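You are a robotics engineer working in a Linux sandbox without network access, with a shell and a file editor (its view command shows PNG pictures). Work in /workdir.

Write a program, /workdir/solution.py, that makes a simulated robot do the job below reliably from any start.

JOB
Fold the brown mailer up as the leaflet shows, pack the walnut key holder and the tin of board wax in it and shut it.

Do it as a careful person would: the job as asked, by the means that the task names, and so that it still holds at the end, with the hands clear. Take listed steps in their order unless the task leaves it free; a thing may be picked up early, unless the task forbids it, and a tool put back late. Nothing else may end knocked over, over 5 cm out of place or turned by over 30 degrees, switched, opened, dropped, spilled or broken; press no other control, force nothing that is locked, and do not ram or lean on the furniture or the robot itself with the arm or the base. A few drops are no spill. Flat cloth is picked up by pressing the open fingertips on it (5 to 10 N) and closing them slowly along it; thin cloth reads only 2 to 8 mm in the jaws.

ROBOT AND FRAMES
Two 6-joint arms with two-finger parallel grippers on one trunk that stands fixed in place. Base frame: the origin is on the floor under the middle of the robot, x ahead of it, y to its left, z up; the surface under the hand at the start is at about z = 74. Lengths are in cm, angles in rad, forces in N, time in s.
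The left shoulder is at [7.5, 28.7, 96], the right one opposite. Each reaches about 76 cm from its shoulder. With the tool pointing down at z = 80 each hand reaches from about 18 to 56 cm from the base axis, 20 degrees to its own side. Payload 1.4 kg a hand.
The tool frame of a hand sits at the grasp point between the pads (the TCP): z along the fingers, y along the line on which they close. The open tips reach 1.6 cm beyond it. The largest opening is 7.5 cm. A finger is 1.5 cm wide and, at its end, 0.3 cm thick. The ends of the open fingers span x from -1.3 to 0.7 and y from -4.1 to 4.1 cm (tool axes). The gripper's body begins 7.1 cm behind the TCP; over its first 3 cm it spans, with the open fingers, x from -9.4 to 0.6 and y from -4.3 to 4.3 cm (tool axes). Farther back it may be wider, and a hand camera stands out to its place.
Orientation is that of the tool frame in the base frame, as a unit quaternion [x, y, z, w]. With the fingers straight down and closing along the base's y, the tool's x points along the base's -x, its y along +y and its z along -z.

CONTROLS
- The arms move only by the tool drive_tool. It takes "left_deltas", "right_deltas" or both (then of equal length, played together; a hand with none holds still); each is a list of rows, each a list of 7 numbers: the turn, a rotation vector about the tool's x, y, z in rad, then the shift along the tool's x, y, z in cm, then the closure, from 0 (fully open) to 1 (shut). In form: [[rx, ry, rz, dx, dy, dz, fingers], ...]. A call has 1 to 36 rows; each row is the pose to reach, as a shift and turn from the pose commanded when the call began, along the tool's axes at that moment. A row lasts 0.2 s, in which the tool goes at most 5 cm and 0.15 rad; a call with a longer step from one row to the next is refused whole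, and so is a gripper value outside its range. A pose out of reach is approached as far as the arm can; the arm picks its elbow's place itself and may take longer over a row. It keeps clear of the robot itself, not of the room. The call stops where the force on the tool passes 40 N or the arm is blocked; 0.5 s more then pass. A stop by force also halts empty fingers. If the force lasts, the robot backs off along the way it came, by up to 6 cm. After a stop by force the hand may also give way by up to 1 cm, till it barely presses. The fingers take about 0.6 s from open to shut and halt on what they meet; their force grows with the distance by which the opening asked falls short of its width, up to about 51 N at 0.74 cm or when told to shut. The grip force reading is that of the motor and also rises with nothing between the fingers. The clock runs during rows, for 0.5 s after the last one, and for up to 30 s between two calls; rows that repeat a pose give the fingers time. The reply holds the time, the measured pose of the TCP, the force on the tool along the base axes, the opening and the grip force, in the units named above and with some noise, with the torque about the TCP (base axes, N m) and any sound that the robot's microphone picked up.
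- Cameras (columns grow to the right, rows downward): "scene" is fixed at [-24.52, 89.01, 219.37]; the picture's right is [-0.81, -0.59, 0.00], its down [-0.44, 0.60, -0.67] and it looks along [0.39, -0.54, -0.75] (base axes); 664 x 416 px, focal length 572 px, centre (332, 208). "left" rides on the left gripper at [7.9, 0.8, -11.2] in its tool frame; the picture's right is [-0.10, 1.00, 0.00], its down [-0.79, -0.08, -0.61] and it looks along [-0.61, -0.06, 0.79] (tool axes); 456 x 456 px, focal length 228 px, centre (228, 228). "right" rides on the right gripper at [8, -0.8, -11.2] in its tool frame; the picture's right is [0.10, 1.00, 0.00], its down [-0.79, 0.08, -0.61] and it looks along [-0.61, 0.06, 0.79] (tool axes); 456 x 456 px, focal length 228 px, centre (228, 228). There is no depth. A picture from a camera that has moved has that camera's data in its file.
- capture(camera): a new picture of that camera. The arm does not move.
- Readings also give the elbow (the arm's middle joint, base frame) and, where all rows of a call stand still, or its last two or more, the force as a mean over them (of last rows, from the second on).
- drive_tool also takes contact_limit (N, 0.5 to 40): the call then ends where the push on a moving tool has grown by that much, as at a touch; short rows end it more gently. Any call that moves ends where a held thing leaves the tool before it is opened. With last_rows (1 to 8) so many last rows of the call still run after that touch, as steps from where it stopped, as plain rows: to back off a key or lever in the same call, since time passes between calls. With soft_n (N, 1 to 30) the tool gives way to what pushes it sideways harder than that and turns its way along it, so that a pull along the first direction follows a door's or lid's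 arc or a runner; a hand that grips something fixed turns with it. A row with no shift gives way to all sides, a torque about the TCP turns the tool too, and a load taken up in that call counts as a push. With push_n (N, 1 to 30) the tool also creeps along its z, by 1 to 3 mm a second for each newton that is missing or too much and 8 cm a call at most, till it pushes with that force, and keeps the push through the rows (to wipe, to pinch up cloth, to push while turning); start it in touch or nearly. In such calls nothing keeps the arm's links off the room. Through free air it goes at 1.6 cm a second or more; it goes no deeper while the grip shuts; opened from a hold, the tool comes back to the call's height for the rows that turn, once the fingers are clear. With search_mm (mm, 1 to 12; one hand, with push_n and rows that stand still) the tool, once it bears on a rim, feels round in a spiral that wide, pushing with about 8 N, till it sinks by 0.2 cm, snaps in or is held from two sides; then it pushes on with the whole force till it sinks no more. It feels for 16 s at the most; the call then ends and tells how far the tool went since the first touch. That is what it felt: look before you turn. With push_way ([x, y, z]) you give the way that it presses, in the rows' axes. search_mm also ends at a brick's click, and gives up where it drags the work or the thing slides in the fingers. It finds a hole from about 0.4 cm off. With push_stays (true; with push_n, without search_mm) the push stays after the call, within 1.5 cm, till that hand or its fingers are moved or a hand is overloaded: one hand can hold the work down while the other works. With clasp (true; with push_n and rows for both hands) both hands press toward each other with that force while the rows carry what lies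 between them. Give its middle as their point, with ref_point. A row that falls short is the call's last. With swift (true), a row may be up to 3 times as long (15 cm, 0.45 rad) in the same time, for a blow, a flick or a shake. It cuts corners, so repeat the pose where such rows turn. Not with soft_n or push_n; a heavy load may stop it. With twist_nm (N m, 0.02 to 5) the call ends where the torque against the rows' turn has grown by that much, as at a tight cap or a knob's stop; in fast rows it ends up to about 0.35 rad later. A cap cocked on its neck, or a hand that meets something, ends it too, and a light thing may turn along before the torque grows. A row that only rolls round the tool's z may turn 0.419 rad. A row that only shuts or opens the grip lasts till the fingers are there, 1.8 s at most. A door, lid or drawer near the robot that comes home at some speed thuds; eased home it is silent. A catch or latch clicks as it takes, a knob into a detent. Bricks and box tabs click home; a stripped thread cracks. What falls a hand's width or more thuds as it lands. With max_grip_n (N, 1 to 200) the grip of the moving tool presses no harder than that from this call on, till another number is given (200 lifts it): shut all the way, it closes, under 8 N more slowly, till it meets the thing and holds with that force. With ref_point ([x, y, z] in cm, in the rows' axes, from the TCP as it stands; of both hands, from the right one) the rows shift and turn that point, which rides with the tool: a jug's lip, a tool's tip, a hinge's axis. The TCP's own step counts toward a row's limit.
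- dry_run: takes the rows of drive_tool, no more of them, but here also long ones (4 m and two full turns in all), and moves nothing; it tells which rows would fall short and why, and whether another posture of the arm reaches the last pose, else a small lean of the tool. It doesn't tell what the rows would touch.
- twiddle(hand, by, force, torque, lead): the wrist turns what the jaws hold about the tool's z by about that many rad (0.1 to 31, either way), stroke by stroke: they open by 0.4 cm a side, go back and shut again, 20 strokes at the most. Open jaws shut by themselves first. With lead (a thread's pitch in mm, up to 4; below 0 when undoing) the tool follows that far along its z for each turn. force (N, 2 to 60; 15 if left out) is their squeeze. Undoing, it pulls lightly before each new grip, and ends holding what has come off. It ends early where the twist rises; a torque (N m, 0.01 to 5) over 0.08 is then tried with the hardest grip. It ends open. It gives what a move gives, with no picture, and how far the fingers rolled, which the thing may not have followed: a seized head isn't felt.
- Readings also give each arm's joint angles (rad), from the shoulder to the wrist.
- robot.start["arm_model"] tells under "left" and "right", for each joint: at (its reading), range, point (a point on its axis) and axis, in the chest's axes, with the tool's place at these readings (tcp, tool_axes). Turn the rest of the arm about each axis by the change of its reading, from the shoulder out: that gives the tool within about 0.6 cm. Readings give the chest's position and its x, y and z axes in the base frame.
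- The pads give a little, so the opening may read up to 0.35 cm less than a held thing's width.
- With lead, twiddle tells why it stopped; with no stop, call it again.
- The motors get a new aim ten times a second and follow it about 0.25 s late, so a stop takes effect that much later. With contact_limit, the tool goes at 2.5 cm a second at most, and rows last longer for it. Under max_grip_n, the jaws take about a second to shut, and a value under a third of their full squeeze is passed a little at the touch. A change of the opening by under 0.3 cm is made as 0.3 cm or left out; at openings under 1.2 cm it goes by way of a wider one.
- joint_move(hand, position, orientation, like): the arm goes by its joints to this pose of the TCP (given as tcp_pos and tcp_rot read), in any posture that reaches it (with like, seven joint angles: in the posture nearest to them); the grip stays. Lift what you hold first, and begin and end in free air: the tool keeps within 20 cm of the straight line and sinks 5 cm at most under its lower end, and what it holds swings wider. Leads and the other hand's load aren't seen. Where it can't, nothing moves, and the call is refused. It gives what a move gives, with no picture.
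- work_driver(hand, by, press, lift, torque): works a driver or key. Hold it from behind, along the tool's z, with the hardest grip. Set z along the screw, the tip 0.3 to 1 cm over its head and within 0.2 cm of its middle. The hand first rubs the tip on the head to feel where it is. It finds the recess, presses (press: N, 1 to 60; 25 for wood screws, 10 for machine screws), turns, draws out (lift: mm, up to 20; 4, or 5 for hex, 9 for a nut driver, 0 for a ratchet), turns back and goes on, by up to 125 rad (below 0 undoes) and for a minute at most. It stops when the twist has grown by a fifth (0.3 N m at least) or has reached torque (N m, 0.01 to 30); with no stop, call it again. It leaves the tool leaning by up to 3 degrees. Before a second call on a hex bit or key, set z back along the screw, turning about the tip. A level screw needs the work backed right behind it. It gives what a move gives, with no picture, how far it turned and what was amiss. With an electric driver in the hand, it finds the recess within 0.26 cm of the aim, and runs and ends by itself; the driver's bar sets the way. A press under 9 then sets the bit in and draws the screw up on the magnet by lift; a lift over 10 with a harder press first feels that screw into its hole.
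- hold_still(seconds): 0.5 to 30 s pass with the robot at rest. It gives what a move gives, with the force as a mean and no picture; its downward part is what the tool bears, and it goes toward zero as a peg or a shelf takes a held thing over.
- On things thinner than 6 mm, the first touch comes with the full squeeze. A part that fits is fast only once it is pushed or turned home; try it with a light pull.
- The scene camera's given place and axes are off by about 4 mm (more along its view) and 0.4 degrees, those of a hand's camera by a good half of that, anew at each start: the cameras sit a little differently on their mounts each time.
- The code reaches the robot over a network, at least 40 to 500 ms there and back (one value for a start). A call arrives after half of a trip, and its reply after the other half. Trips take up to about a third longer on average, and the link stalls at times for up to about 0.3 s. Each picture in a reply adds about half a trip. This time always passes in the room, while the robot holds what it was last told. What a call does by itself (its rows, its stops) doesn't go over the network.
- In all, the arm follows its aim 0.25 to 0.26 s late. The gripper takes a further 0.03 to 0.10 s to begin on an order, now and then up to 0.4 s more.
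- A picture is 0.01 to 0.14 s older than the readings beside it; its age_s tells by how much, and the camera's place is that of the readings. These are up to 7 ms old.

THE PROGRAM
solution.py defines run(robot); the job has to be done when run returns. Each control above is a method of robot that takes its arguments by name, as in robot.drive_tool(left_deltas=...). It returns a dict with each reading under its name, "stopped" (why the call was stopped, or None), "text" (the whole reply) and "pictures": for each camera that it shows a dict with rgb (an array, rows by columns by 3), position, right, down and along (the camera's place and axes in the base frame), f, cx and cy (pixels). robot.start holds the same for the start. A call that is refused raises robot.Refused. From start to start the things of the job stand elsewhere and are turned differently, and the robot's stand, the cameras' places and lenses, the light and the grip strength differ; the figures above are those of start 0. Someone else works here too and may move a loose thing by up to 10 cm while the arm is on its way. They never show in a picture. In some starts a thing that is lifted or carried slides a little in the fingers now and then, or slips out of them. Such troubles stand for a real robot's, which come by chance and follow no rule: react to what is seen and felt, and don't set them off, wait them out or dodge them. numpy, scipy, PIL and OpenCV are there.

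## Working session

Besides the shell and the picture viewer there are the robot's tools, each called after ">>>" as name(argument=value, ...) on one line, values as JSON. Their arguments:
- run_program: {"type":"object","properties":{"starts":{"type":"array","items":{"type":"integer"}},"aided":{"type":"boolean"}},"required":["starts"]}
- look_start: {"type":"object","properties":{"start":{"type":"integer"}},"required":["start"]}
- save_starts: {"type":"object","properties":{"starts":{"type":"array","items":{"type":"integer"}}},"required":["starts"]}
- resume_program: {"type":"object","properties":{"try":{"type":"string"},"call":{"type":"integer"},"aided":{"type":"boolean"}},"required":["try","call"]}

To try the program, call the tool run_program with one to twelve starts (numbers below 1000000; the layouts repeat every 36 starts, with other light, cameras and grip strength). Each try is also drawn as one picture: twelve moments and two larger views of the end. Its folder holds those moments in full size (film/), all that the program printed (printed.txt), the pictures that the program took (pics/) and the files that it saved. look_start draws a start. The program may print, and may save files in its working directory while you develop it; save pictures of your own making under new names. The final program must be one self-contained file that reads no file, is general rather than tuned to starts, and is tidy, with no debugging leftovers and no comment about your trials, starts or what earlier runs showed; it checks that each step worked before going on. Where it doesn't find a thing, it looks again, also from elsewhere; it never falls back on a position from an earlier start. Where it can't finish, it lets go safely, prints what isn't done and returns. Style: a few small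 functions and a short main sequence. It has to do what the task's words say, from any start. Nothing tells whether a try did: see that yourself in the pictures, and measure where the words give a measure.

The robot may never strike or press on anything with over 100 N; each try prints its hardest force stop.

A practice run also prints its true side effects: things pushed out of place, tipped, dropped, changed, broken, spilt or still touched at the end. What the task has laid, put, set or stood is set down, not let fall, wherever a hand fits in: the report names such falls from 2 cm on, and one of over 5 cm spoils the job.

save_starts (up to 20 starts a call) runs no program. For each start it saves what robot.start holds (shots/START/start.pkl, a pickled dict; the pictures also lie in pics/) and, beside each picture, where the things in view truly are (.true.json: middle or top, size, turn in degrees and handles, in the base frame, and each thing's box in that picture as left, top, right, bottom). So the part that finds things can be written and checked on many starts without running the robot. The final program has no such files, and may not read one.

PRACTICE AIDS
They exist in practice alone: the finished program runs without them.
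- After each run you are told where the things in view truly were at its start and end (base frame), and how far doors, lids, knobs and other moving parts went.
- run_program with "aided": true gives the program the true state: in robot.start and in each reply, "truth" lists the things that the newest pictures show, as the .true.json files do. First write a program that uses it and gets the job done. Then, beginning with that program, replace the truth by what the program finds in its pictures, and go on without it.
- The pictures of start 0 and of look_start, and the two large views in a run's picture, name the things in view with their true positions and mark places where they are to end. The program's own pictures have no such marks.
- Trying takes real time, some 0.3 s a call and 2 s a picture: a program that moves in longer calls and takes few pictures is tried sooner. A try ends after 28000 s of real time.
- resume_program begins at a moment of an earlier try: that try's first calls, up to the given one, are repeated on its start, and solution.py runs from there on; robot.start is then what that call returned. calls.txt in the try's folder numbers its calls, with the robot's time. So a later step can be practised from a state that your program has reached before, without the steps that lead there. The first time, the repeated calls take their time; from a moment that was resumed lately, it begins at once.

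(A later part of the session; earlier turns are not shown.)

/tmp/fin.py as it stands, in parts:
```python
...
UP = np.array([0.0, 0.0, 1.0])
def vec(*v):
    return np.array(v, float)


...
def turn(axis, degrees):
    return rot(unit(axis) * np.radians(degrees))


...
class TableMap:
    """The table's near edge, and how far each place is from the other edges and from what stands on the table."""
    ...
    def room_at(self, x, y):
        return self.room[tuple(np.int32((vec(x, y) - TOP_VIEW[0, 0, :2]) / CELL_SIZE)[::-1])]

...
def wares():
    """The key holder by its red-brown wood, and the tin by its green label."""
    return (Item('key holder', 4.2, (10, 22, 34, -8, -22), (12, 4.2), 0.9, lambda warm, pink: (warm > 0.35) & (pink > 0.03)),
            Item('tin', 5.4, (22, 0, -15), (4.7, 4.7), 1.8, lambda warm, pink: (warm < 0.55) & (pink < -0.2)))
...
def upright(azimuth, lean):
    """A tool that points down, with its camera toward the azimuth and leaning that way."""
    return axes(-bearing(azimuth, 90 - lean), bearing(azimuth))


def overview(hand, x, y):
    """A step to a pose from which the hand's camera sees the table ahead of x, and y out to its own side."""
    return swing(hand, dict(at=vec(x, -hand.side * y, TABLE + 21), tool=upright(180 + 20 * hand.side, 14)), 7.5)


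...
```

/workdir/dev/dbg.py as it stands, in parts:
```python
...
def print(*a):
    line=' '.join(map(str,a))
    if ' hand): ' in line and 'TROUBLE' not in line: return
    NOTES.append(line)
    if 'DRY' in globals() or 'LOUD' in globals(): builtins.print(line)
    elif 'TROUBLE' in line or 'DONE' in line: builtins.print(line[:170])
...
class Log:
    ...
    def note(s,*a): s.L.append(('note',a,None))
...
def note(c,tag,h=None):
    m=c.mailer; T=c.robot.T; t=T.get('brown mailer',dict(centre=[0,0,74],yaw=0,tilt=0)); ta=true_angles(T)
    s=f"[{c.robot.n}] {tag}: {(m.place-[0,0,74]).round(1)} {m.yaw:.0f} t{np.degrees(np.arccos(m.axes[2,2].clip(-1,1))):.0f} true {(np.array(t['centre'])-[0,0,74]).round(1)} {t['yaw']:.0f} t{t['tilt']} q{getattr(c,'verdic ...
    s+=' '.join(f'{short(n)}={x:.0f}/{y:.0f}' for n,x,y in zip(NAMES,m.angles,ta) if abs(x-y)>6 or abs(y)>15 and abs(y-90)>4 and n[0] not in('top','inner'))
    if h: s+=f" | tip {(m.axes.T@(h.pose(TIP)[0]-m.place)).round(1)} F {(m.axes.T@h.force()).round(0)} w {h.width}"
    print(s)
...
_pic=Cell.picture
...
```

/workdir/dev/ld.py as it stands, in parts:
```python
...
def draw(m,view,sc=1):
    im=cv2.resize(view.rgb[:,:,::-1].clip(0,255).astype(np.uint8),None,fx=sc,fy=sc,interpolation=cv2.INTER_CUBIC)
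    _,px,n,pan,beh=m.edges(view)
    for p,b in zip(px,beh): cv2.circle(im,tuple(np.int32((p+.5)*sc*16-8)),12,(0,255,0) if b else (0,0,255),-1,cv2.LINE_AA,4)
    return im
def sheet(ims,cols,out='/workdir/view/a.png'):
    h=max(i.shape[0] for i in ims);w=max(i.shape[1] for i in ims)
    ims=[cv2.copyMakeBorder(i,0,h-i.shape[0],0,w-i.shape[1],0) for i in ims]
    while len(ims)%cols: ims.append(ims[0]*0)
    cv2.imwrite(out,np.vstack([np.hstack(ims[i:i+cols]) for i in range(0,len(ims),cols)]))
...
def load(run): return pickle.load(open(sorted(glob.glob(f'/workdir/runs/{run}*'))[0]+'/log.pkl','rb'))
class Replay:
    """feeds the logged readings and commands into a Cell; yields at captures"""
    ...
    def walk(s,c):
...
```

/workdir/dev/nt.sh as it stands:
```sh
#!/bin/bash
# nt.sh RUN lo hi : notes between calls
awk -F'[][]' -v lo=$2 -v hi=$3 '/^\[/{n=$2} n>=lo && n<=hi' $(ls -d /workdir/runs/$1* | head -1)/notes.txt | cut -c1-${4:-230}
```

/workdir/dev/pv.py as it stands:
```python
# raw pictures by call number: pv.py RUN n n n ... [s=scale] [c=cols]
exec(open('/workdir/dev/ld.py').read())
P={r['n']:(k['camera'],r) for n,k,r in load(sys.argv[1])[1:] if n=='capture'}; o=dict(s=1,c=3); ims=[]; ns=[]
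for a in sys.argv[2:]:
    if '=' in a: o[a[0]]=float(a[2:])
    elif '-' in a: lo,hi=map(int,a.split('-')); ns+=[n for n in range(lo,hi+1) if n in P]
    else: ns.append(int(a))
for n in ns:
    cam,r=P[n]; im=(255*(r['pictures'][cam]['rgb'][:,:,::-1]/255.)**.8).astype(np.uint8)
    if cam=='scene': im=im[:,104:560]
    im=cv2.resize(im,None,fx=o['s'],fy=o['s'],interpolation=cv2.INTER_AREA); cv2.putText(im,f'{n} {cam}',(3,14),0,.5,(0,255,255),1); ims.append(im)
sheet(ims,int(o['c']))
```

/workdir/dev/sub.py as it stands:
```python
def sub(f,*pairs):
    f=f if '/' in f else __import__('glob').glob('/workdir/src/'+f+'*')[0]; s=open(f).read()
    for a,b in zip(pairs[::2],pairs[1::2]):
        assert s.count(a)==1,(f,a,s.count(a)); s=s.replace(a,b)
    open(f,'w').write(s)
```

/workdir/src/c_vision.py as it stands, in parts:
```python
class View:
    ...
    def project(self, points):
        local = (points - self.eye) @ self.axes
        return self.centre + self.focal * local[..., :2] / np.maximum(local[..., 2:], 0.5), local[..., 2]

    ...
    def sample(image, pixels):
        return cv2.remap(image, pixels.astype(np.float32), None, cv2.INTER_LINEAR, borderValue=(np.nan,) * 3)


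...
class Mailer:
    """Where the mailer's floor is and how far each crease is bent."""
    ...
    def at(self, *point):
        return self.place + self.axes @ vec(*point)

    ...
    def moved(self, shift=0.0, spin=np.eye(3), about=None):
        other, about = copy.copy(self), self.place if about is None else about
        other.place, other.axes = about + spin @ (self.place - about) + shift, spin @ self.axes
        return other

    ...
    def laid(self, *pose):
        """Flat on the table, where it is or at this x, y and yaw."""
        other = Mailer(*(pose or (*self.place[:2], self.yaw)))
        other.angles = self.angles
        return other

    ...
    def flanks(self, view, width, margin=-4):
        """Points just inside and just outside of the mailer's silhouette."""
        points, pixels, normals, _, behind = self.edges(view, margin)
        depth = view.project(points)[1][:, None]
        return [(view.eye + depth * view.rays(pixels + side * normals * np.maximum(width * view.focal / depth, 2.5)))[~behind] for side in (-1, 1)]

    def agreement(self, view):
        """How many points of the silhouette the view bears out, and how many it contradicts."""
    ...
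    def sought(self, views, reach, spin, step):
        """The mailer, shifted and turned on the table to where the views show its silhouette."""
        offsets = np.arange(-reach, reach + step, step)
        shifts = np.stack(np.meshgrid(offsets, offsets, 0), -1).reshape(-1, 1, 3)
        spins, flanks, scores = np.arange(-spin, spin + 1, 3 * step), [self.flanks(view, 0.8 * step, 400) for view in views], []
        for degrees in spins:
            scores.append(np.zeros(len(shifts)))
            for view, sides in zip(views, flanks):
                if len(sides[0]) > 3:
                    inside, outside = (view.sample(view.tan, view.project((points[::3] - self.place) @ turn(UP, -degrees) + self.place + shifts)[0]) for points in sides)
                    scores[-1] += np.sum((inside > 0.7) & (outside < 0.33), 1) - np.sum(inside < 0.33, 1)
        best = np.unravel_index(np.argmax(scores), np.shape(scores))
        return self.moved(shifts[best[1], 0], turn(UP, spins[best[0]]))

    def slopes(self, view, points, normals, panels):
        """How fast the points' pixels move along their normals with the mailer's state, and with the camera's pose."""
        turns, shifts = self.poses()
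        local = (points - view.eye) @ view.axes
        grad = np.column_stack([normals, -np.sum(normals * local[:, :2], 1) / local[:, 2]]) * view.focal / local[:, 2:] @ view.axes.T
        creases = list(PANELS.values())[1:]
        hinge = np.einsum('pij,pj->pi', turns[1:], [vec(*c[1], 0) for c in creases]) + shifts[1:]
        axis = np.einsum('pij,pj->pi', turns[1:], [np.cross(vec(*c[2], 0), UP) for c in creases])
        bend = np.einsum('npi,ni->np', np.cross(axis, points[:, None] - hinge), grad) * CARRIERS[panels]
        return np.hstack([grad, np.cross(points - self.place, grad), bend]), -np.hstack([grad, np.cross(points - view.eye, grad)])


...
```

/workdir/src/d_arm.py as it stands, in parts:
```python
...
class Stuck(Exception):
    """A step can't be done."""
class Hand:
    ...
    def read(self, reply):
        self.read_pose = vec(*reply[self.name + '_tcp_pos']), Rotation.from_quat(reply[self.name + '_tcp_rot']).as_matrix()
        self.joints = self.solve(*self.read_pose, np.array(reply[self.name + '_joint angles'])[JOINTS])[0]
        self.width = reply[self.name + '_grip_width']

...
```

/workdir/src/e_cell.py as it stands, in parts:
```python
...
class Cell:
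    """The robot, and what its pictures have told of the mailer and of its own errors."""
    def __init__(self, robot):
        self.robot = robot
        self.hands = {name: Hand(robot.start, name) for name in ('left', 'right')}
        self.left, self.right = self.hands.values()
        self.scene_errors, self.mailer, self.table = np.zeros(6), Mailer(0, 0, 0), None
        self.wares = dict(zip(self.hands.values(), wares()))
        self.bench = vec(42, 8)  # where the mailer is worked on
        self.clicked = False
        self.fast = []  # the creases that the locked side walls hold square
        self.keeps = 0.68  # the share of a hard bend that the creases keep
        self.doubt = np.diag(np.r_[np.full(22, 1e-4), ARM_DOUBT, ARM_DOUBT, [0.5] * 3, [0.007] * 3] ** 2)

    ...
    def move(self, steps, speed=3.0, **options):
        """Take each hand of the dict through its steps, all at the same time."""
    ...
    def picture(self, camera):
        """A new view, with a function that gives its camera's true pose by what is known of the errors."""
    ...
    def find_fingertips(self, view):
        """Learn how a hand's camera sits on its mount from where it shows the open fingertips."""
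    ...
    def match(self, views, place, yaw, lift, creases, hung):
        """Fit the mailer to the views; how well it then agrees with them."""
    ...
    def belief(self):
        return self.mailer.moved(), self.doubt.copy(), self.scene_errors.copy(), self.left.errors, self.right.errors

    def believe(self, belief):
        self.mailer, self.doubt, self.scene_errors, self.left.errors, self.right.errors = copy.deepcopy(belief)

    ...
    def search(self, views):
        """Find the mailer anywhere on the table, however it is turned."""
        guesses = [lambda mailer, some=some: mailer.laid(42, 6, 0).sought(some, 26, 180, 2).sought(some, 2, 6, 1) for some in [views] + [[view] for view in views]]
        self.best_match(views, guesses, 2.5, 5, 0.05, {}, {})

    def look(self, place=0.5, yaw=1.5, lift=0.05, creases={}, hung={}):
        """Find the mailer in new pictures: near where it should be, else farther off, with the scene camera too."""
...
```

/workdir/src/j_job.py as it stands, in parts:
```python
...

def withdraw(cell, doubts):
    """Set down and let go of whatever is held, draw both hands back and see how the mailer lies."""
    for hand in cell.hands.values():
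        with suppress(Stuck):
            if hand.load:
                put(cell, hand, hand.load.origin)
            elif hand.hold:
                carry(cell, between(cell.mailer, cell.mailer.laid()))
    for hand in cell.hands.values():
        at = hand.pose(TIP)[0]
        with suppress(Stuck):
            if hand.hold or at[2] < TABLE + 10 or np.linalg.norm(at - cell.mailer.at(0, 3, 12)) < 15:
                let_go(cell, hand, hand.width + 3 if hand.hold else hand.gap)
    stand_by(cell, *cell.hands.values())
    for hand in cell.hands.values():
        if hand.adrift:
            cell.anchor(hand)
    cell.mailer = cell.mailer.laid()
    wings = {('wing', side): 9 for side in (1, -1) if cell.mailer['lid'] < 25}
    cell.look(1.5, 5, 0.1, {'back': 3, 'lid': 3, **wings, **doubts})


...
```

View /workdir/view/a.png

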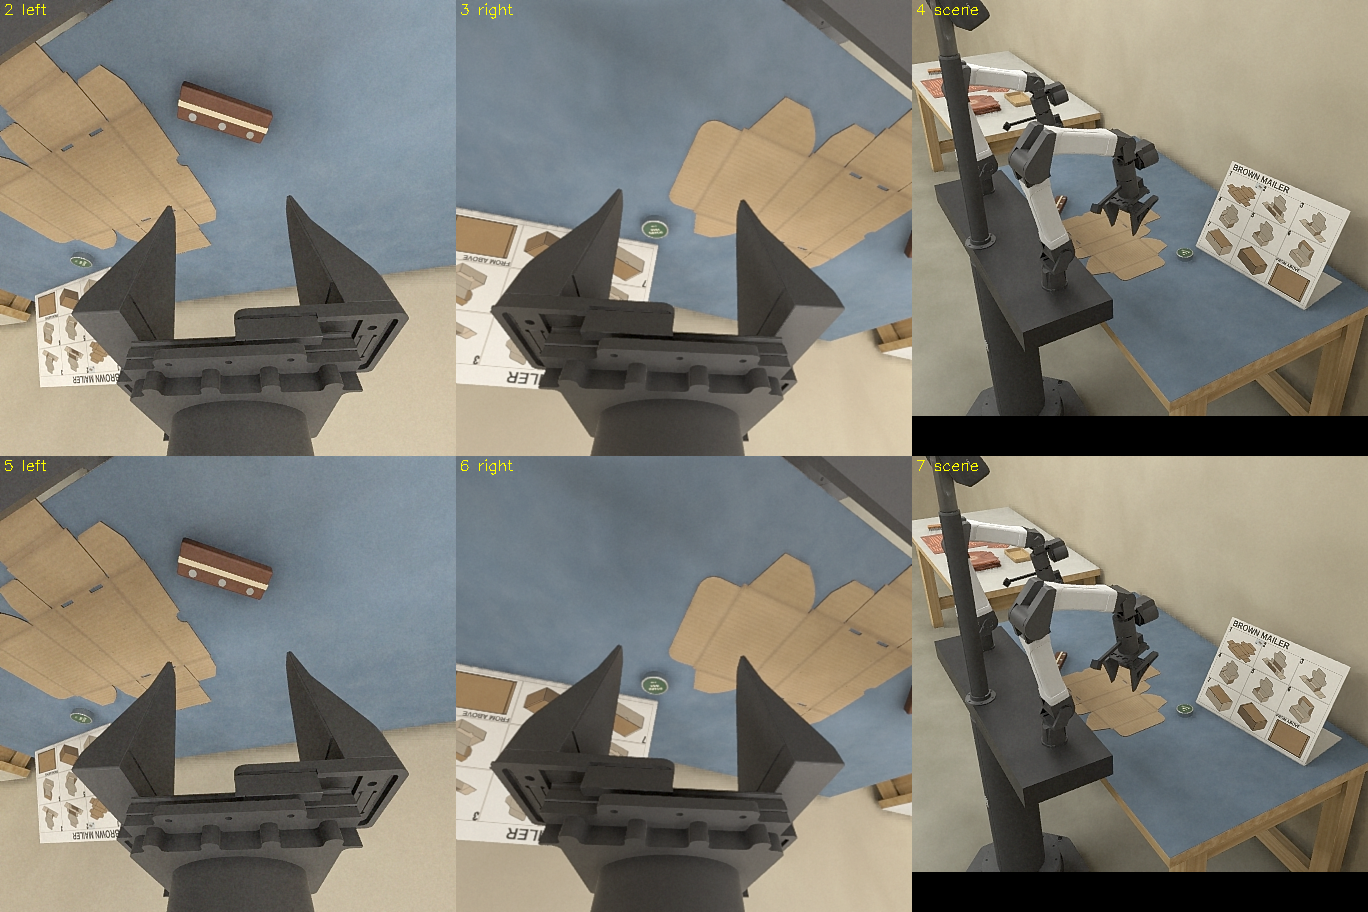

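```bash
cd /workdir && cat dev/ld.py; cat dev/ag.py; cat dev/low.py; ls dev
```

```text
import glob,pickle,sys,time
for f in sorted(glob.glob('/workdir/src/[a-y]_*.py')): exec(compile(open(f).read(),f,'exec'))
np.set_printoptions(precision=2,suppress=True,linewidth=200)
def draw(m,view,sc=1):
    im=cv2.resize(view.rgb[:,:,::-1].clip(0,255).astype(np.uint8),None,fx=sc,fy=sc,interpolation=cv2.INTER_CUBIC)
    _,px,n,pan,beh=m.edges(view)
    for p,b in zip(px,beh): cv2.circle(im,tuple(np.int32((p+.5)*sc*16-8)),12,(0,255,0) if b else (0,0,255),-1,cv2.LINE_AA,4)
    return im
def sheet(ims,cols,out='/workdir/view/a.png'):
    h=max(i.shape[0] for i in ims);w=max(i.shape[1] for i in ims)
    ims=[cv2.copyMakeBorder(i,0,h-i.shape[0],0,w-i.shape[1],0) for i in ims]
    while len(ims)%cols: ims.append(ims[0]*0)
    cv2.imwrite(out,np.vstack([np.hstack(ims[i:i+cols]) for i in range(0,len(ims),cols)]))
exec(open('/workdir/dev/dbg.py').read())
del print
def load(run): return pickle.load(open(sorted(glob.glob(f'/workdir/runs/{run}*'))[0]+'/log.pkl','rb'))
class Replay:
    """feeds the logged readings and commands into a Cell; yields at captures"""
    def __init__(s,L): s.L=L; s.start=L[0][2]; s.Refused=Exception; s.cur=None; s.T={t['name']:t for t in s.start.get('truth',[])}
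    def capture(s,camera): return s.cur
    def walk(s,c):
        for i,(n,k,r) in enumerate(s.L[1:],1):
            if n=='drive_tool':
                for h,hd in c.hands.items():
                    if h+'_deltas' in k:
                        p,R=hd.sent; q=hd.sent_joints
                        for row in np.array(k[h+'_deltas']): P=(p+R@row[3:6],R@rot(row[:3])); q=hd.solve(*P,q)[0]
                        hd.sent=P; hd.sent_joints=q
                    hd.read(r)
            if n=='capture':
                s.cur=r
                for t in r.get('truth',[]): s.T[t['name']]=t
                yield i,k['camera']
# ag.py RUN N : agreement points of the fits at call N (green agreed, red denied inside, magenta denied outside)
exec(open('/workdir/dev/ld.py').read())
d=sorted(glob.glob(f'/workdir/runs/{sys.argv[1]}*'))[0]; N=int(sys.argv[2]); k=int(sys.argv[3]) if sys.argv[3:] else 0
P={r['n']:r for n,kk,r in load(sys.argv[1])[1:] if n=='capture'}; ims=[]
F=[f for f in pickle.load(open(d+'/fits.pkl','rb')) if f['n']==N]; f=F[k]; m=thaw(Mailer,f['after']); print(len(F),m.place,m.yaw,angs(m.angles))
for n,cam,eye,ax in f['views']:
    v=View(P[n]['pictures'][cam]); v.eye,v.axes=eye,ax; im=cv2.resize(P[n]['pictures'][cam]['rgb'][:,:,::-1],None,fx=1.3,fy=1.3); print(cam,m.agreement(v))
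    inner,outer=m.flanks(v,.25); a,b=(v.sample(v.tan,v.project(p)[0][None])[0] for p in(inner,outer))
    x, y, _ = (v.eye + (outer - v.eye) * (TABLE - v.eye[2]) / np.minimum(outer[:, 2:] - v.eye[2], -0.01)).T
    for p,i,o,xx,yy in zip(v.project(inner)[0],a,b,x,y): cv2.circle(im,tuple(np.int32(p*1.3)),2,(0,200,0) if i>.7 and o<.33 else (0,0,255) if i<.33 else (255,0,255) if o>.8 and abs(xx-58)<24 and abs(yy)<52 else (255,255,255),-1)
    ims.append(im[:593,:593] if cam!='scene' else cv2.copyMakeBorder(im[:,135:728],0,52,0,0,0))
sheet(ims,3)
# low.py RUN... : looks with a low agreement, re-run through the present src
import sys; runs=[a for a in sys.argv[1:]]; sys.argv=sys.argv[:1]; exec(open('/workdir/dev/bench.py').read())
for run_ in runs:
    D=sorted(glob.glob(f'/workdir/runs/{run_}*'))[0]; LK=pickle.load(open(D+'/looks.pkl','rb')); P={r['n']:(k['camera'],r) for n,k,r in load(run_)[1:] if n=='capture'}
    with Pool(2) as p: R=p.map(one,range(len(LK)))
    sh=lambda r:r[3][0]/(r[3].sum()+8); bad=lambda r:max([abs(x-y) for x,y in r[4].values()]+[0])
    print(D[-11:],len(R),'mean %.3f'%np.mean([sh(r) for r in R]),'low:',' '.join(f'{r[0]}:{r[1][:22]}:{sh(r):.2f}{"!"*int(bad(r)>15)}{r[2][-3:]}' for r in R if sh(r)<.62 or r[2] and r[2]!='scene?'),'| wrong:',' '.join(f'{r[0]}:{r[1][:9]}:{max(r[4],key=lambda k:abs(r[4][k][0]-r[4][k][1]))}{bad(r):.0f}' for r in R if bad(r)>18))
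ag.py
all.sh
an1.py
an2.py
an3.py
bench.py
cfit.pkl
cfit.py
cfit2.py
cg.py
ckat.py
coll.npy
coll.py
d.sh
dbg.py
dry.py
env.py
envp.py
envs.py
envs2.py
ft.py
fv.py
geo.py
gr.py
grid.sh
griprect.py
hull.py
it1.py
it2.py
it3.py
items.py
kin.py
ld.py
leaf.py
lg.py
lib0.py
lib1.py
lock.py
low.py
m_013.pkl
m_025_start27.pkl
m_025_start4.pkl
mont.py
mp.py
nt.sh
opt.py
pr.sh
pv.py
rect.py
rep.py
rmap.py
roll.py
rp.py
rs.py
s1.py
s2.py
s3.py
s4.py
s5.py
s6.py
s7.py
s8.py
s9.py
sl.py
st.py
stands.py
sub.py
summ.py
t1.pkl
t1.py
t10.py
t2.py
t3.py
t4.py
t5.py
t6.py
t7.py
t8.py
t9.py
tabs.py
top.py
top2.py
tr.py
trk.py
```

```bash
cd /workdir && cat > dev/se.py <<'E'
# se.py RUN : replay the first search
exec(open('/workdir/dev/ld.py').read())
L=load(sys.argv[1]); R=Replay(L); c=Cell(R); R.n=0; views=[]
for i,cam in R.walk(c):
    views.append(_pic(c,cam)); views[-1].n=i
    if len(views)==3: break
for v in views[:2]: c.find_fingertips(v)
for some in [views]+[[v] for v in views]:
    t=time.time(); m=c.mailer.laid(42,6,0).sought(some,26,180,2); m2=m.sought(some,2,6,1); b=c.belief(); c.mailer=m2
    q=c.match(views,2.5,5,.05,{},{}); print([v.camera for v in some],m.place,m.yaw,m2.place,m2.yaw,'->',c.mailer.place,c.mailer.yaw,round(q,2),round(time.time()-t)); c.believe(b)
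t=R.T.get('brown mailer')
if t:
    c.mailer=Mailer(*t['centre'][:2],t['yaw']); print([c.mailer.agreement(v) for v in views]); sheet([draw(c.mailer,v) for v in views],3); q=c.match(views,2.5,5,.05,{},{}); print('from truth',c.mailer.place,c.mailer.yaw,q,[c.mailer.agreement(v) for v in views])
E
python3 dev/se.py 109_start14
```

```text
['left', 'right', 'scene'] [ 26.   -12.    74.15] 0.0 [ 27.87 -12.52  74.15] 1.3064038551350945 -> [ 27.87 -12.52  74.15] 1.3064038551350945 0.28 2
['left'] [ 28.   -12.    74.15] 0.0 [ 28.5  -12.63  74.15] 0.4743211266854774 -> [ 28.5  -12.63  74.15] 0.4743211266854774 0.28 1
['right'] [ 28.   -14.    74.15] 6.000000000000001 [ 29.38 -13.07  74.15] 1.3628427819787272 -> [ 29.38 -13.07  74.15] 1.3628427819787272 0.34 1
['scene'] [ 26.   -14.    74.15] 6.000000000000001 [ 28.35 -12.95  74.15] 1.5648694426450112 -> [ 28.35 -12.95  74.15] 1.5648694426450112 0.31 1
[array([ 85., 104.]), array([115.,  28.]), array([200.,   2.])]
from truth [35.36  4.19 74.15] -176.6800975472948 0.984149855907781 [array([257.,   0.]), array([226.,   3.]), array([200.,   0.])]
```

```bash
cd /workdir && cat > /tmp/x.py <<'E'
import sys; sys.argv=['','109_start14']
exec(open('/workdir/dev/ld.py').read())
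L=load(sys.argv[1]); R=Replay(L); c=Cell(R); R.n=0; views=[]
for i,cam in R.walk(c):
    views.append(_pic(c,cam)); views[-1].n=i
    if len(views)==3: break
for v in views[:2]: c.find_fingertips(v)
m0=Mailer(42,6,0)
for v in views:
    sides=m0.flanks(v,1.6,400); print(v.camera,len(sides[0]),np.ptp(sides[0],axis=0),np.ptp(sides[1],axis=0))
    for p in((36,4,-180),(36,4,-174),(35.4,4.2,-177),(26,-12,0),(28,-12,0)):
        a,b=(v.sample(v.tan,v.project((s[::3]-m0.place)@turn(UP,-p[2])+vec(*p[:2],74.15))[0][None])[0] for s in sides)
        print('  ',p,np.sum((a>.7)&(b<.33)),np.sum(a<.33),np.isnan(a).sum())
sheet([cv2.cvtColor(np.uint8((v.tan*200).clip(0,255)),cv2.COLOR_GRAY2BGR)[:456,:456] for v in views],3)
E
python3 /tmp/x.py
```

```text
left 414 [45.65 39.12  2.2 ] [48.46 44.16  2.8 ]
   (36, 4, -180) 11 43 24
   (36, 4, -174) 11 48 21
   (35.4, 4.2, -177) 19 39 22
   (26, -12, 0) 30 10 57
   (28, -12, 0) 29 15 49
right 399 [45.98 39.47  2.19] [48.46 43.86  2.79]
   (36, 4, -180) 7 43 27
   (36, 4, -174) 10 31 25
   (35.4, 4.2, -177) 8 37 28
   (26, -12, 0) 11 10 57
   (28, -12, 0) 14 15 54
scene 394 [45.34 39.71  2.47] [48.8  43.26  3.07]
   (36, 4, -180) 8 28 0
   (36, 4, -174) 10 30 0
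   (35.4, 4.2, -177) 8 24 0
   (26, -12, 0) 20 6 0
   (28, -12, 0) 27 8 0
```

```bash
cd /workdir && python3 - <<'E'
exec(open('dev/sub.py').read())
s=open('src/c_vision.py').read()
a=s.index("        spins, flanks, scores = np.arange(-spin"); b=s.index("    def slopes(")
s=s[:a]+'''        turned = [self.moved(spin=turn(UP, degrees)) for degrees in np.arange(-spin, spin + 1, 3 * step)]
        scores = np.zeros((len(turned), len(shifts)))
        for (mailer, score), view in product(zip(turned, scores), views):
            sides = mailer.flanks(view, 0.8 * step, 400)
            if len(sides[0]) > 3:
                inside, outside = (view.sample(view.tan, view.project(points[::3] + shifts)[0]) for points in sides)
                score += np.sum((inside > 0.7) & (outside < 0.33), 1) - np.sum(inside < 0.33, 1)
        best = np.unravel_index(scores.argmax(), scores.shape)
        return turned[best[0]].moved(shifts[best[1], 0])

'''+s[b:]
open('src/c_vision.py','w').write(s)
s=open('src/j_job.py').read()
a=s.index("def withdraw")
s='''def study_blank(cell, start):
    """Find the blank, and learn the arms' errors from several views of it."""
    cell.move({hand: [overview(hand, *start)] for hand in cell.hands.values()})
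    views = [cell.picture(camera) for camera in (*cell.hands, 'scene')]
    for view in views[:2]:
        cell.find_fingertips(view)
    cell.search(views)
    cell.note('found')
    middle = np.clip(cell.mailer.at(0, 3, 0)[1], -4, 12)
    for x, y, z, yaw, lean in ((36, 20, 94, 0, 20), (35, 14, 86, 50, 25), (39, 16, 88, -45, 30), (30, 18, 84, 0, 10)):
        cell.move({hand: [dict(at=vec(x, middle - hand.side * y, z), tool=turn((0, -1, 0), lean) @ turn((hand.side, 0, 0), 0.6 * lean) @ upright(180 + hand.side * yaw, 0))]
                   for hand in cell.hands.values()})
        views += cell.look(0.1, 0.3, 0.02)
        for view in views[-2:]:
            if view.camera != 'scene':
                cell.find_fingertips(view)
    return views


def map_table(cell, views):
    """Choose a working place with room around it, and note where the items lie."""
    for view in views:
        view.eye, view.axes, _ = view.locate()
    cell.table = TableMap(views, cell.mailer)
    x = max(40, cell.table.edge + 10.5)
    cell.bench = vec(x, next((y for y in range(8, 18, 2) if cell.table.room_at(x + 7, y - 8) > 21), 18))
    for item in cell.wares.values():
        any(map(item.spotted, views))


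def survey(cell):
    for start in ((28, 28), (34, 20), (28, 38), (28, 28)):
        with suppress(Stuck):
            return map_table(cell, study_blank(cell, start))
    raise Stuck('the blank is not to be seen')


'''+s[a:]
open('src/j_job.py','w').write(s)
sub('e_','Mailer(0, 0, 0), None','Mailer(42, 6, 0), None')
E
python3 dev/se.py 109_start14; for r in 109_start16 109_start12 109_start17 106_start10 106_start13 108_start7; do python3 dev/se.py $r | sed 's/.*->//' | cut -c1-70 | head -4 | tr '\n' '|' | sed 's/\([0-9]\.[0-9][0-9]\)[0-9]*/\1/g'; echo; done
```

```text
['left', 'right', 'scene'] [36.    6.   74.15] -180.0 [35.35  4.19 74.15] -176.7648563682717 -> [35.35  4.19 74.15] -176.7648563682717 0.98 3
['left'] [36.    4.   74.15] -180.0 [35.32  4.17 74.15] -176.67340671438004 -> [35.32  4.17 74.15] -176.67340671438004 0.98 1
['right'] [34.    4.   74.15] -174.0 [35.32  4.17 74.15] -176.67340671437964 -> [35.32  4.17 74.15] -176.67340671437964 0.98 1
['scene'] [34.    4.   74.15] -174.0 [35.32  4.17 74.15] -176.67340671437964 -> [35.32  4.17 74.15] -176.67340671437964 0.98 1
[array([134.,  30.]), array([110.,   2.]), array([197.,   1.])]
from truth [35.36  4.19 74.15] -176.6800975472948 0.984149855907781 [array([257.,   0.]), array([226.,   3.]), array([200.,   0.])]
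 [32.92  1.89 74.16] -146.92 0.99 3| [32.88  1.89 74.16] -146.91 0.99 1| [32.88  1.89 74.16] -146.91 0.99 1| [32.88  1.89 74.16] -146.91 0.99 1|
 [47.83 13.42 74.15] -131.61 0.95 3| [47.79 13.42 74.15] -131.61 0.95 1| [47.79 13.44 74.15] -131.60 0.95 1| [47.79 13.42 74.15] -131.61 0.95 1|
 [38.79 -5.79 74.16] -55.74 0.99 3| [38.76 -5.81 74.16] -55.76 0.99 1| [38.76 -5.81 74.16] -55.73 0.99 1| [38.76 -5.81 74.16] -55.76 0.99 1|
 [47.14 -4.64 74.16] 46.30 0.99 3| [47.25 -4.71 74.15] 46.28 0.99 1| [47.25 -4.71 74.15] 46.28 0.99 1| [38.97 -8.78 74.15] 13.69 0.21 1|
 [30.65 -7.75 74.16] -113.96 0.99 3| [30.73 -7.77 74.16] -113.98 0.99 1| [30.73 -7.77 74.16] -113.98 0.99 1| [30.73 -7.77 74.16] -113.98 0.99 1|
 [40.42 -1.67 74.15] -100.41 0.97 3| [40.41 -1.63 74.15] -100.37 0.97 1| [40.41 -1.63 74.15] -100.37 0.97 1| [40.41 -1.63 74.15] -100.37 0.97 1|
```

```bash
cd /workdir && for r in 9 15 16 17; do echo "-- $r"; grep "stood\|sprung\|squeezed\|== fold_side\|SOUND" runs/109_start$r/notes.txt | sed 's/: \[[^]]*\] \([-0-9]*\) t[0-9]* true/ true/; s/q\[[^]]*\]//; s/TROUBLE.*/SPRUNG/' | cut -c1-170; done
```

```text
-- 9
[258] stood true [41.2  6.6  0.4] -86 t2  back=80/81 Rfe=83/82 Lbe=73/87 Lo=78/77 | tip [-13.3   1.2   4.9] F [ 2.  1. -0.] w 7.28
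[269] squeezed true [39.1  0.5  0.2] -65 t0  Rfe=82/82 Rbe=92/117 Lbe=74/87 Lo=68/66 Lt=90/8 Li=90/2 | tip [-17.6   6.8   7.6] F [-1. -4.  5.] w 4.01
[269] SPRUNG
[275] == fold_side_l true [39.1  0.7  0.1] -64 t0  Rfe=81/82 Lbe=74/78 Lo=44/44 Lt=82/7 Li=118/1
[307] stood true [42.3  7.3  0.2] -92 t0  back=78/76 Rfe=84/82 Lbe=74/75 Lo=82/30 Lt=54/4 Li=51/-2 | tip [-8.5 -1.3  6.9] F [ 0.  1. -0.] w 7.51
[318] squeezed true [42.1  7.2  0.1] -91 t0  back=85/82 Rfe=82/82 Lfe=86/84 Lbe=75/59 Lo=2/11 Lt=87/4 Li=93/-2 | tip [-9.3 -0.   9.6] F [-1. -2.  1.] w 4.01
[318] SPRUNG
[324] == fold_side_l true [42.7  7.6  0.1] -93 t0  back=79/82 Rfe=82/82 Rbe=88/86 Lfe=86/84 Lbe=74/59 Lo=-3/12 Li=48/-1
[349] stood true [42.1  5.9  0.1] -86 t0  back=80/79 Rfe=82/82 Rbe=90/96 Lfe=87/85 Lbe=74/72 Lo=82/37 Lt=6/70 | tip [-14.    1.5   5.7] F [ 2.  0. -1.] w 7.28
[360] squeezed true [42.4  6.   0.1] -87 t0  back=86/86 Rfe=84/82 Lbe=74/83 Lo=41/50 Lt=90/49 Li=91/47 | tip [-9.3 -1.5  9. ] F [-1. -4.  4.] w 4.05
[360] SPRUNG
[366] == fold_side_l true [42.7  6.   0.1] -88 t0  back=83/86 Rfe=83/82 Lbe=74/80 Lo=50/49 Lt=29/48 Li=67/47
[383] stood true [43.   6.2  0.2] -87 t0  back=80/80 Rfe=83/82 Lbe=74/86 Lo=79/77 Lt=55/49 | tip [-9.1 -1.   6.5] F [ 3.  1. -0.] w 7.51
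   SOUND 388 heard: click, click
[391] squeezed true [43.3  6.   0.2] -88 t0  Rfe=83/82 Lt=90/81 Li=90/98 | tip [-9.8 -1.8  9.2] F [-1. -5.  6.] w 4.05
[400] == fold_side_l true [45.8  7.5  0.1] -98 t0  Rfe=83/82 Rbe=90/79
[436] stood true [42.9  7.4  0.3] -89 t1   | tip [12.  -1.2  5.3] F [-2.  1. -0.] w 7.28
   SOUND 441 heard: click, click
[444] squeezed true [43.4  7.8  0.1] -87 t0  Rt=90/81 Ri=90/98 | tip [ 9.4 -2.4  8.8] F [ 1. -2.  2.] w 3.94
[453] == fold_side_r true [43.7  7.7  0.2] -87 t0  
-- 15
[222] stood true [41.3  7.   0.2] -85 t0  back=81/80 Rfe=82/86 Rbe=93/95 Lbe=76/86 Lo=80/78 | tip [-13.3   1.2   5.5] F [ 1.  0. -1.] w 7.27
[233] squeezed true [41.2  5.9  0.1] -83 t0  Rfe=82/86 Rbe=94/96 Lfe=87/86 Lbe=76/85 Lo=58/50 Lt=89/57 Li=89/52 | tip [-9.  -0.3  9.1] F [-1. -4.  5.] w 4.0
[233] SPRUNG
[239] == fold_side_l true [41.2  6.2  0.1] -82 t0  Rfe=81/86 Rbe=93/82 Lfe=86/86 Lbe=76/81 Lo=48/49 Lt=49/57 Li=61/52
[255] stood true [41.5  6.3  0.2] -82 t0  back=81/80 Rfe=82/86 Lbe=77/87 Lo=82/78 | tip [-8.8 -1.2  6.5] F [2. 1. 0.] w 7.5
   SOUND 260 heard: click, click
[263] squeezed true [41.4  5.9  0.2] -84 t0  Rfe=82/86 Lt=90/82 Li=90/97 | tip [-9.4 -1.3  9.3] F [-0. -1.  2.] w 3.95
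[272] == fold_side_l true [41.6  6.   0.1] -85 t0  Rfe=82/86 Rbe=88/82
[294] stood true [42.1  7.8  0.2] -89 t0  Rfe=82/89 Ro=82/85 | tip [12.2 -1.2  5.4] F [-3.  1. -1.] w 7.27
   SOUND 299 heard: click, click
[302] squeezed true [42.8  8.3  0.1] -86 t0  Rt=90/82 Ri=90/98 | tip [ 9.3 -2.5  9.5] F [ 1. -2.  2.] w 3.95
[311] == fold_side_r true [43.5  8.3  0.1] -85 t0  
-- 16
[254] stood true [41.1  6.8  0.2] -80 t0  back=80/80 Rfe=80/83 Rbe=90/97 Lo=79/78 | tip [-13.    1.7   5.4] F [ 2.  1. -1.] w 7.29
   SOUND 259 heard: click, click
[262] squeezed true [41.1  7.   0.2] -82 t1  Rfe=80/83 | tip [-9.7 -1.1  9.3] F [-1. -3.  4.] w 3.94
[271] == fold_side_l true [43.7  8.9  0.1] -92 t0  Rfe=80/83 Rbe=90/80
[293] stood true [41.7  8.2  0.3] -90 t1  Rfe=80/89 Ro=83/86 | tip [12.2 -0.7  5.2] F [-2.  1. -0.] w 7.28
[303] squeezed true [41.7  9.3  0.1] -89 t0  Rfe=80/85 Rbe=90/85 Ro=50/50 Rt=91/57 Ri=89/54 | tip [ 9.3 -1.2  9.3] F [ 0. -0.  1.] w 4.04
[303] SPRUNG
[309] == fold_side_r true [41.6  9.3  0.1] -90 t0  Rfe=80/85 Rbe=90/85 Ro=50/50
[323] stood true [41.8  8.6  0.2] -89 t0  Rfe=80/88 Ro=86/75 | tip [ 9.  -1.   6.3] F [-3.  1. -2.] w 7.5
   SOUND 328 heard: click, click
[331] squeezed true [41.8  9.   0.1] -88 t0  Rt=90/83 Ri=90/96 | tip [ 9.6 -1.4  8.9] F [ 1. -3.  4.] w 4.04
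[340] == fold_side_r true [41.7  9.1  0.1] -89 t0  
-- 17
[249] stood true [40.8  6.8  0.3] -80 t1  back=80/80 Rbe=89/99 Lbe=83/86 Lo=77/74 | tip [-13.5   3.    5.2] F [ 4.  2. -1.] w 7.28
[260] squeezed true [40.9  6.   0.1] -78 t0  Lbe=83/84 Lo=54/50 Lt=89/56 Li=90/54 | tip [-8.9 -0.6  9.2] F [-1. -2.  2.] w 3.98
[260] SPRUNG
[266] == fold_side_l true [41.2  6.6  0.1] -78 t0  back=80/87 Rbe=88/86 Lbe=83/83 Lo=49/50
[296] stood true [41.9  7.8  0.2] -90 t0  back=79/78 Lbe=83/85 Lo=83/75 | tip [-9.  -1.   6.5] F [ 2.  1. -0.] w 7.48
   SOUND 301 heard: click, click
[304] squeezed true [41.8  7.6  0.3] -89 t1   | tip [-9.6 -1.6  9.1] F [-0. -3.  4.] w 3.98
[313] == fold_side_l true [41.9  7.5  0.1] -89 t0  Rbe=88/86
[335] stood true [41.7  8.   0.4] -91 t1  Ro=82/84 | tip [12.4 -0.8  5.3] F [-3.  1. -1.] w 7.28
[346] squeezed true [41.7  9.   0.1] -90 t0  Rbe=88/86 Ro=54/51 Rt=90/57 Ri=91/55 | tip [ 9.  -1.1  9.3] F [ 1. -1.  1.] w 4.01
[346] SPRUNG
[352] == fold_side_r true [41.8  9.1  0.1] -90 t0  Rbe=87/86 Ro=51/50
[367] stood true [42.   8.5  0.2] -90 t0  Ro=84/73 | tip [ 9.  -1.1  6.3] F [-3.  1. -1.] w 7.51
   SOUND 372 heard: click, click
[375] squeezed true [42.   8.8  0.1] -90 t0  Rt=90/82 Ri=90/97 | tip [ 9.4 -1.4  9.1] F [ 1. -2.  2.] w 3.94
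[384] == fold_side_r true [42.1  8.8  0.1] -90 t0  
```

```bash
cd /workdir && cat dev/lg.py; dev/nt.sh 109_start9 240 270 200; python3 dev/lg.py 109_start9 252 269 | cut -c1-200; python3 dev/pv.py 109_start9 252-270 s=.75 c=4
```

```text
# python3 dev/lg.py RUN lo hi : readings by call
exec(open('/workdir/dev/ld.py').read())
L=load(sys.argv[1]); lo,hi=int(sys.argv[2]),int(sys.argv[3])
for n,k,r in L[1:]:
    if r and lo<=r['n']<=hi and n!='capture':
        for h in('left','right'):
            if h+'_deltas' in k: print(r['n'],h[0],len(k[h+'_deltas']),np.array(r[h+'_tcp_pos']),'F',np.array(r[h+'_wrist_force']),'w',r[h+'_grip_width'],r[h+'_grip_force'],(r['stopped'] or '')[:40],[l for l in r['text'].split('\n') if 'sound' in l.lower() or 'hear' in l.lower()])
[248] tilted: [41.7  7.9  1.8] -91 t9 true [42.2  7.7  1.7] -92 t9 q[137   2] Rfe=82/82 Lbe=75/75
[253] raised: [41.6  8.2  0.6] -91 t2 true [42.2  7.8  0.5] -92 t2 q[328  15] Rfe=84/82 Lbe=73/76 Lo=15/7 Lt=5/15 Li=5/13 | tip [-20.3  -1.1   2.8] F [ 1.  1. -0.] w 0.0
[258] stood: [40.7  7.   0.5] -85 t2 true [41.2  6.6  0.4] -86 t2 q[301  22] back=80/81 Rfe=83/82 Lbe=73/87 Lo=78/77 | tip [-13.3   1.2   4.9] F [ 2.  1. -0.] w 7.28
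[269] squeezed: [38.7  1.   0.2] -65 t0 true [39.1  0.5  0.2] -65 t0 q[181  27] Rfe=82/82 Rbe=92/117 Lbe=74/87 Lo=68/66 Lt=90/8 Li=90/2 | tip [-17.6   6.8   7.6] F [-1. -4.  5.] w 4.01
[269] TROUBLE the side wall has sprung back ['fold_side:1371', 'squeeze_side:1330']
254 r 6 [44.39 -2.18 78.92] F [-2.5 -0.2  6.5] w 0.2 52.0  []
255 l 21 [40.65 21.12 80.81] F [ 1.5  1.8 -2.7] w 7.28 0.1  []
259 r 4 [43.84 -2.55 78.53] F [2.3 2.7 5.9] w 0.2 51.9  []
260 l 35 [38.67 18.49 77.1 ] F [-3.4 11.8  6.1] w 3.3 0.0  []
261 l 15 [39.73 19.06 77.02] F [-2.1  6.  -2.4] w 0.0 39.9  []
262 l 4 [39.73 19.05 77.02] F [-1.7  6.5 -1.6] w 0.0 40.2  []
263 l 6 [39.34 18.8  75.76] F [-4.8  7.9 15.4] w 0.0 39.7  []
264 l 6 [39.1  18.88 75.54] F [-4.8  7.1 25. ] w 0.0 39.9  []
265 l 6 [39.1  18.88 75.54] F [-5.2  7.9 24.5] w 0.0 40.1  []
266 l 15 [36.93 18.63 83.67] F [ 0.2  0.9 -1.1] w 4.01 0.0  []
```

View /workdir/view/a.png

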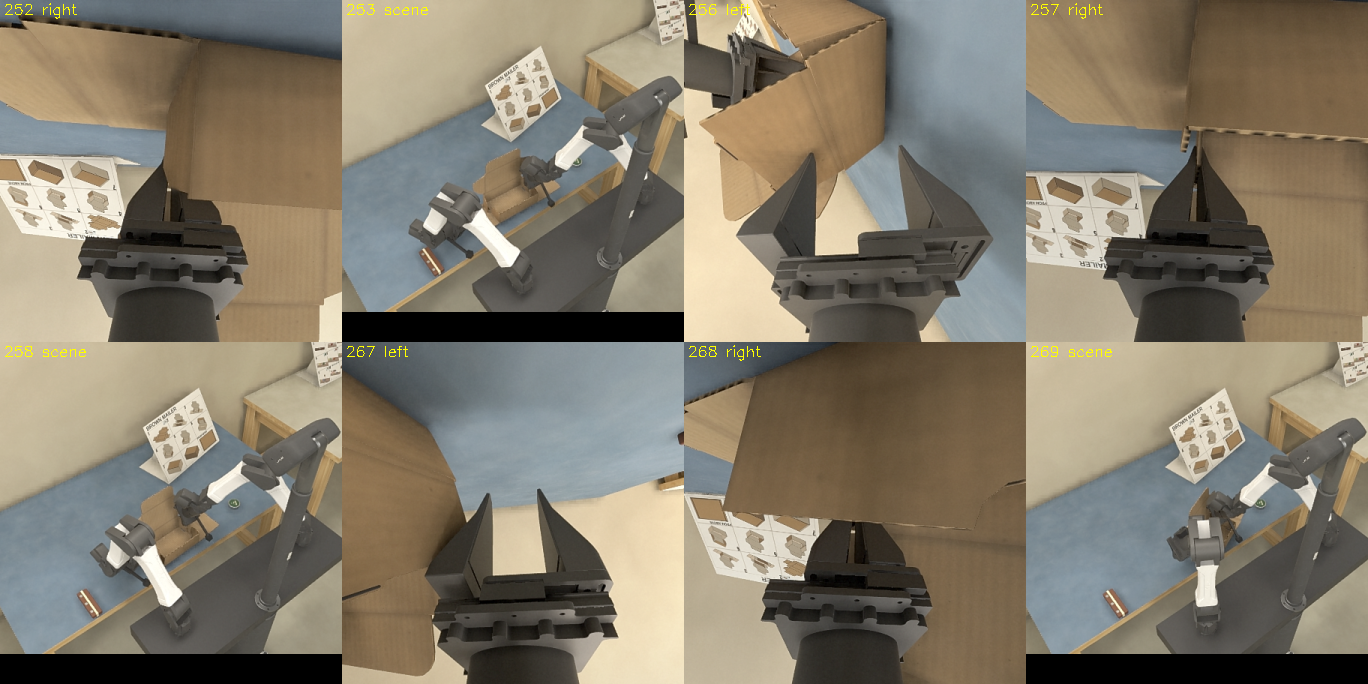

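```bash
cd /workdir && cat > dev/sq.py <<'E'
# sq.py RUN... : widths in the squeezes
exec(open('/workdir/dev/ld.py').read())
for run_ in sys.argv[1:]:
    L=[x for x in load(run_)[1:] if x[2]]; out=[]
    for i,(n,k,r) in enumerate(L):
        if k.get('max_grip_n')==3:
            h='left' if 'left_deltas' in k else 'right'; w=[]
            for _,kk,rr in L[i-2:i+4]:
                if h+'_deltas' in kk and rr[h+'_grip_width']<3.7: w.append(f"{rr[h+'_grip_width']:.2f}"+('*' if 'click' in str(rr.get('heard')) else ''))
            out.append(f"{r['n']}{h[0]} g{L[i-1][2][h+'_grip_force']:.0f} z{L[i-1][2][h+'_tcp_pos'][2]-74:.1f} "+' '.join(w[1:]))
    print(run_,' | '.join(out))
E
python3 dev/sq.py $(ls runs | grep '^10[689]_' | grep -v start14); cat exp/m3.py exp/m4.py
```

```text
106_start10 259l g58 z3.7 0.87 0.93 0.99* | 299r g58 z4.0 0.84 0.91 0.93*
106_start13 246l g58 z4.0 0.87 0.93 0.99* | 282r g58 z3.6 0.84 0.93 0.99*
106_start2 241l g55 z4.4 0.86 0.93 0.97* | 278r g55 z2.3 0.29 0.40 0.42 0.42 0.42 | 322r g55 z3.3 0.19 0.27 0.30 0.30 0.30 | 365r g0 z4.5 0.06 0.06 0.08 0.06 | 404r g5 z4.1 0.72 0.70 0.68 0.42 0.49
106_start26 272l g57 z3.7 0.99 1.04 1.09 1.05 1.05 | 315l g44 z7.2 0.00 0.00 0.00 0.00 | 360l g57 z3.1 0.83 0.92 0.95* | 414r g57 z3.9 0.27 0.37 0.41 0.41 0.41 | 456r g1 z5.7 0.00 0.00 0.00 0.00 0.00 | 498r g10 z5.6 0.70 0.31 0.37 0.31 0.31 | 540r g28 z4.9 0.27 0.26 0.26 0.26 0.26
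106_start33 229l g59 z4.5 0.88 0.97 1.00* | 264r g59 z4.2 0.85 0.93 0.96*
106_start6 239l g58 z4.9 0.88 0.95 1.00* | 278r g58 z4.5 1.60 1.65 1.85 1.95 1.95 | 310r g58 z4.2 0.85 0.93 0.95*
108_start0 252l g51 z4.9 1.50 1.54 1.76 1.76 1.76 | 300l g51 z4.5 0.86 0.93 0.96* | 339r g51 z3.8 0.86 0.93 0.93*
108_start2 243l g55 z4.9 0.91 1.01 1.06* | 283r g55 z3.9 0.86 0.91 0.95*
108_start3 278l g60 z3.1 0.86 0.92 0.97* | 319r g60 z3.6 0.84 0.90 0.95*
108_start4 270l g56 z4.4 0.87 0.95 1.00* | 310r g55 z4.8 1.21 1.25 1.35 1.35 1.35 | 351r g55 z4.5 0.84 0.92 0.96*
108_start7 
108_start8 242l g59 z3.5 0.87 0.95 0.98* | 280r g59 z4.3 0.87 0.92 0.95*
109_start11 287l g57 z4.1 0.86 0.94 0.96* | 326r g56 z5.0 0.86 0.94 0.95*
109_start12 273l g59 z5.5 0.86 0.92 0.99* | 312r g59 z3.3 0.82 0.92 0.96*
109_start15 226l g50 z5.1 1.61 1.66 1.86 1.91 1.90 | 259l g50 z4.5 0.85 0.92 0.95* | 298r g50 z4.0 0.85 0.92 0.95*
109_start16 258l g59 z4.3 0.85 0.92 0.94* | 297r g59 z4.2 1.48 1.53 1.66 1.73 1.73 | 327r g59 z3.6 0.84 0.92 0.94*
109_start17 253l g54 z5.0 1.50 1.56 1.80 1.80 1.80 | 300l g54 z4.5 0.85 0.92 0.99* | 339r g54 z5.0 1.46 1.50 1.73 1.73 1.73 | 371r g54 z4.4 0.85 0.92 0.95*
109_start43 263l g54 z4.0 0.88 0.96 0.99* | 303r g54 z5.7 0.85 0.94 0.98*
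109_start9 262l g40 z3.0 0.00 0.00 0.00 0.00 0.00 | 311l g37 z4.8 0.00 0.00 0.00 0.00 0.00 | 353l g3 z4.1 2.11 2.11 2.14 2.14 2.14 | 387l g52 z4.1 0.85 0.92 0.95* | 440r g52 z4.0 0.85 0.92 0.95*
LOUD=True
def peek(c,tag,h,cams=None):
    [c.picture(n) for n in(h.name,c.other(h).name,'scene')]; T=c.robot.T; g=lambda n:T[tname(n)]['now']; m=c.mailer.laid(); s=h.side; at,tool=h.pose(TIP); o,t,i=g(('outer',s)),g(('top',s)),g(('inner',s)); S=lambda a:np.sin(np.radians(a))
    b=T['brown mailer']; print(c.robot.n,tag,'o %.1f t %.1f i %.1f f %.1f b %.1f fe %.0f be %.0f w %.0f u %.2f'%(o,t,i,g('front'),g('back'),g(('front ear',s)),g(('back ear',s)),g(('wing',s)),9.82+6.3*S(90-o)-.67*S(t+o-90)+6.4*S(o+t+i-270)),'gap',h.width,[r for n,k,r in c.robot.L if n=='drive_tool'][-1][h.name+'_grip_force'],'tip',(m.axes.T@(at-m.place)).round(1),'F',(m.axes.T@h.force()).round(0),b['centre'],b['yaw'],'CLICK'*c.clicked)
Cell.see=peek
UNTIL='fold_side_r'
def work(cell): attempt(cell,*next(steps_left(cell)))
LOUD=True
def peek(c,tag,h,cams=None):
    [c.picture(n) for n in(h.name,'scene')]; T=c.robot.T; g=lambda n:T[tname(n)]['now']; m=c.mailer.laid(); s=h.side; at,tool=h.pose(TIP); o,t,i=g(('outer',s)),g(('top',s)),g(('inner',s)); S=lambda a:np.sin(np.radians(a))
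    print(c.robot.n,tag,'o %.1f t %.1f i %.1f f %.1f b %.1f fe %.0f be %.0f u %.2f'%(o,t,i,g('front'),g('back'),g(('front ear',s)),g(('back ear',s)),9.82+6.3*S(90-o)-.67*S(t+o-90)+6.4*S(o+t+i-270)),'gap',h.width,'tip',(m.axes.T@(at-m.place)).round(1))
Cell.see=peek
_note=Cell.note
def quiet(c,tag,h=None):
    if tag in('stood','squeezed') or tag[0]=='=': _note(c,tag,h)
Cell.note=quiet
UNTIL='pack'
```

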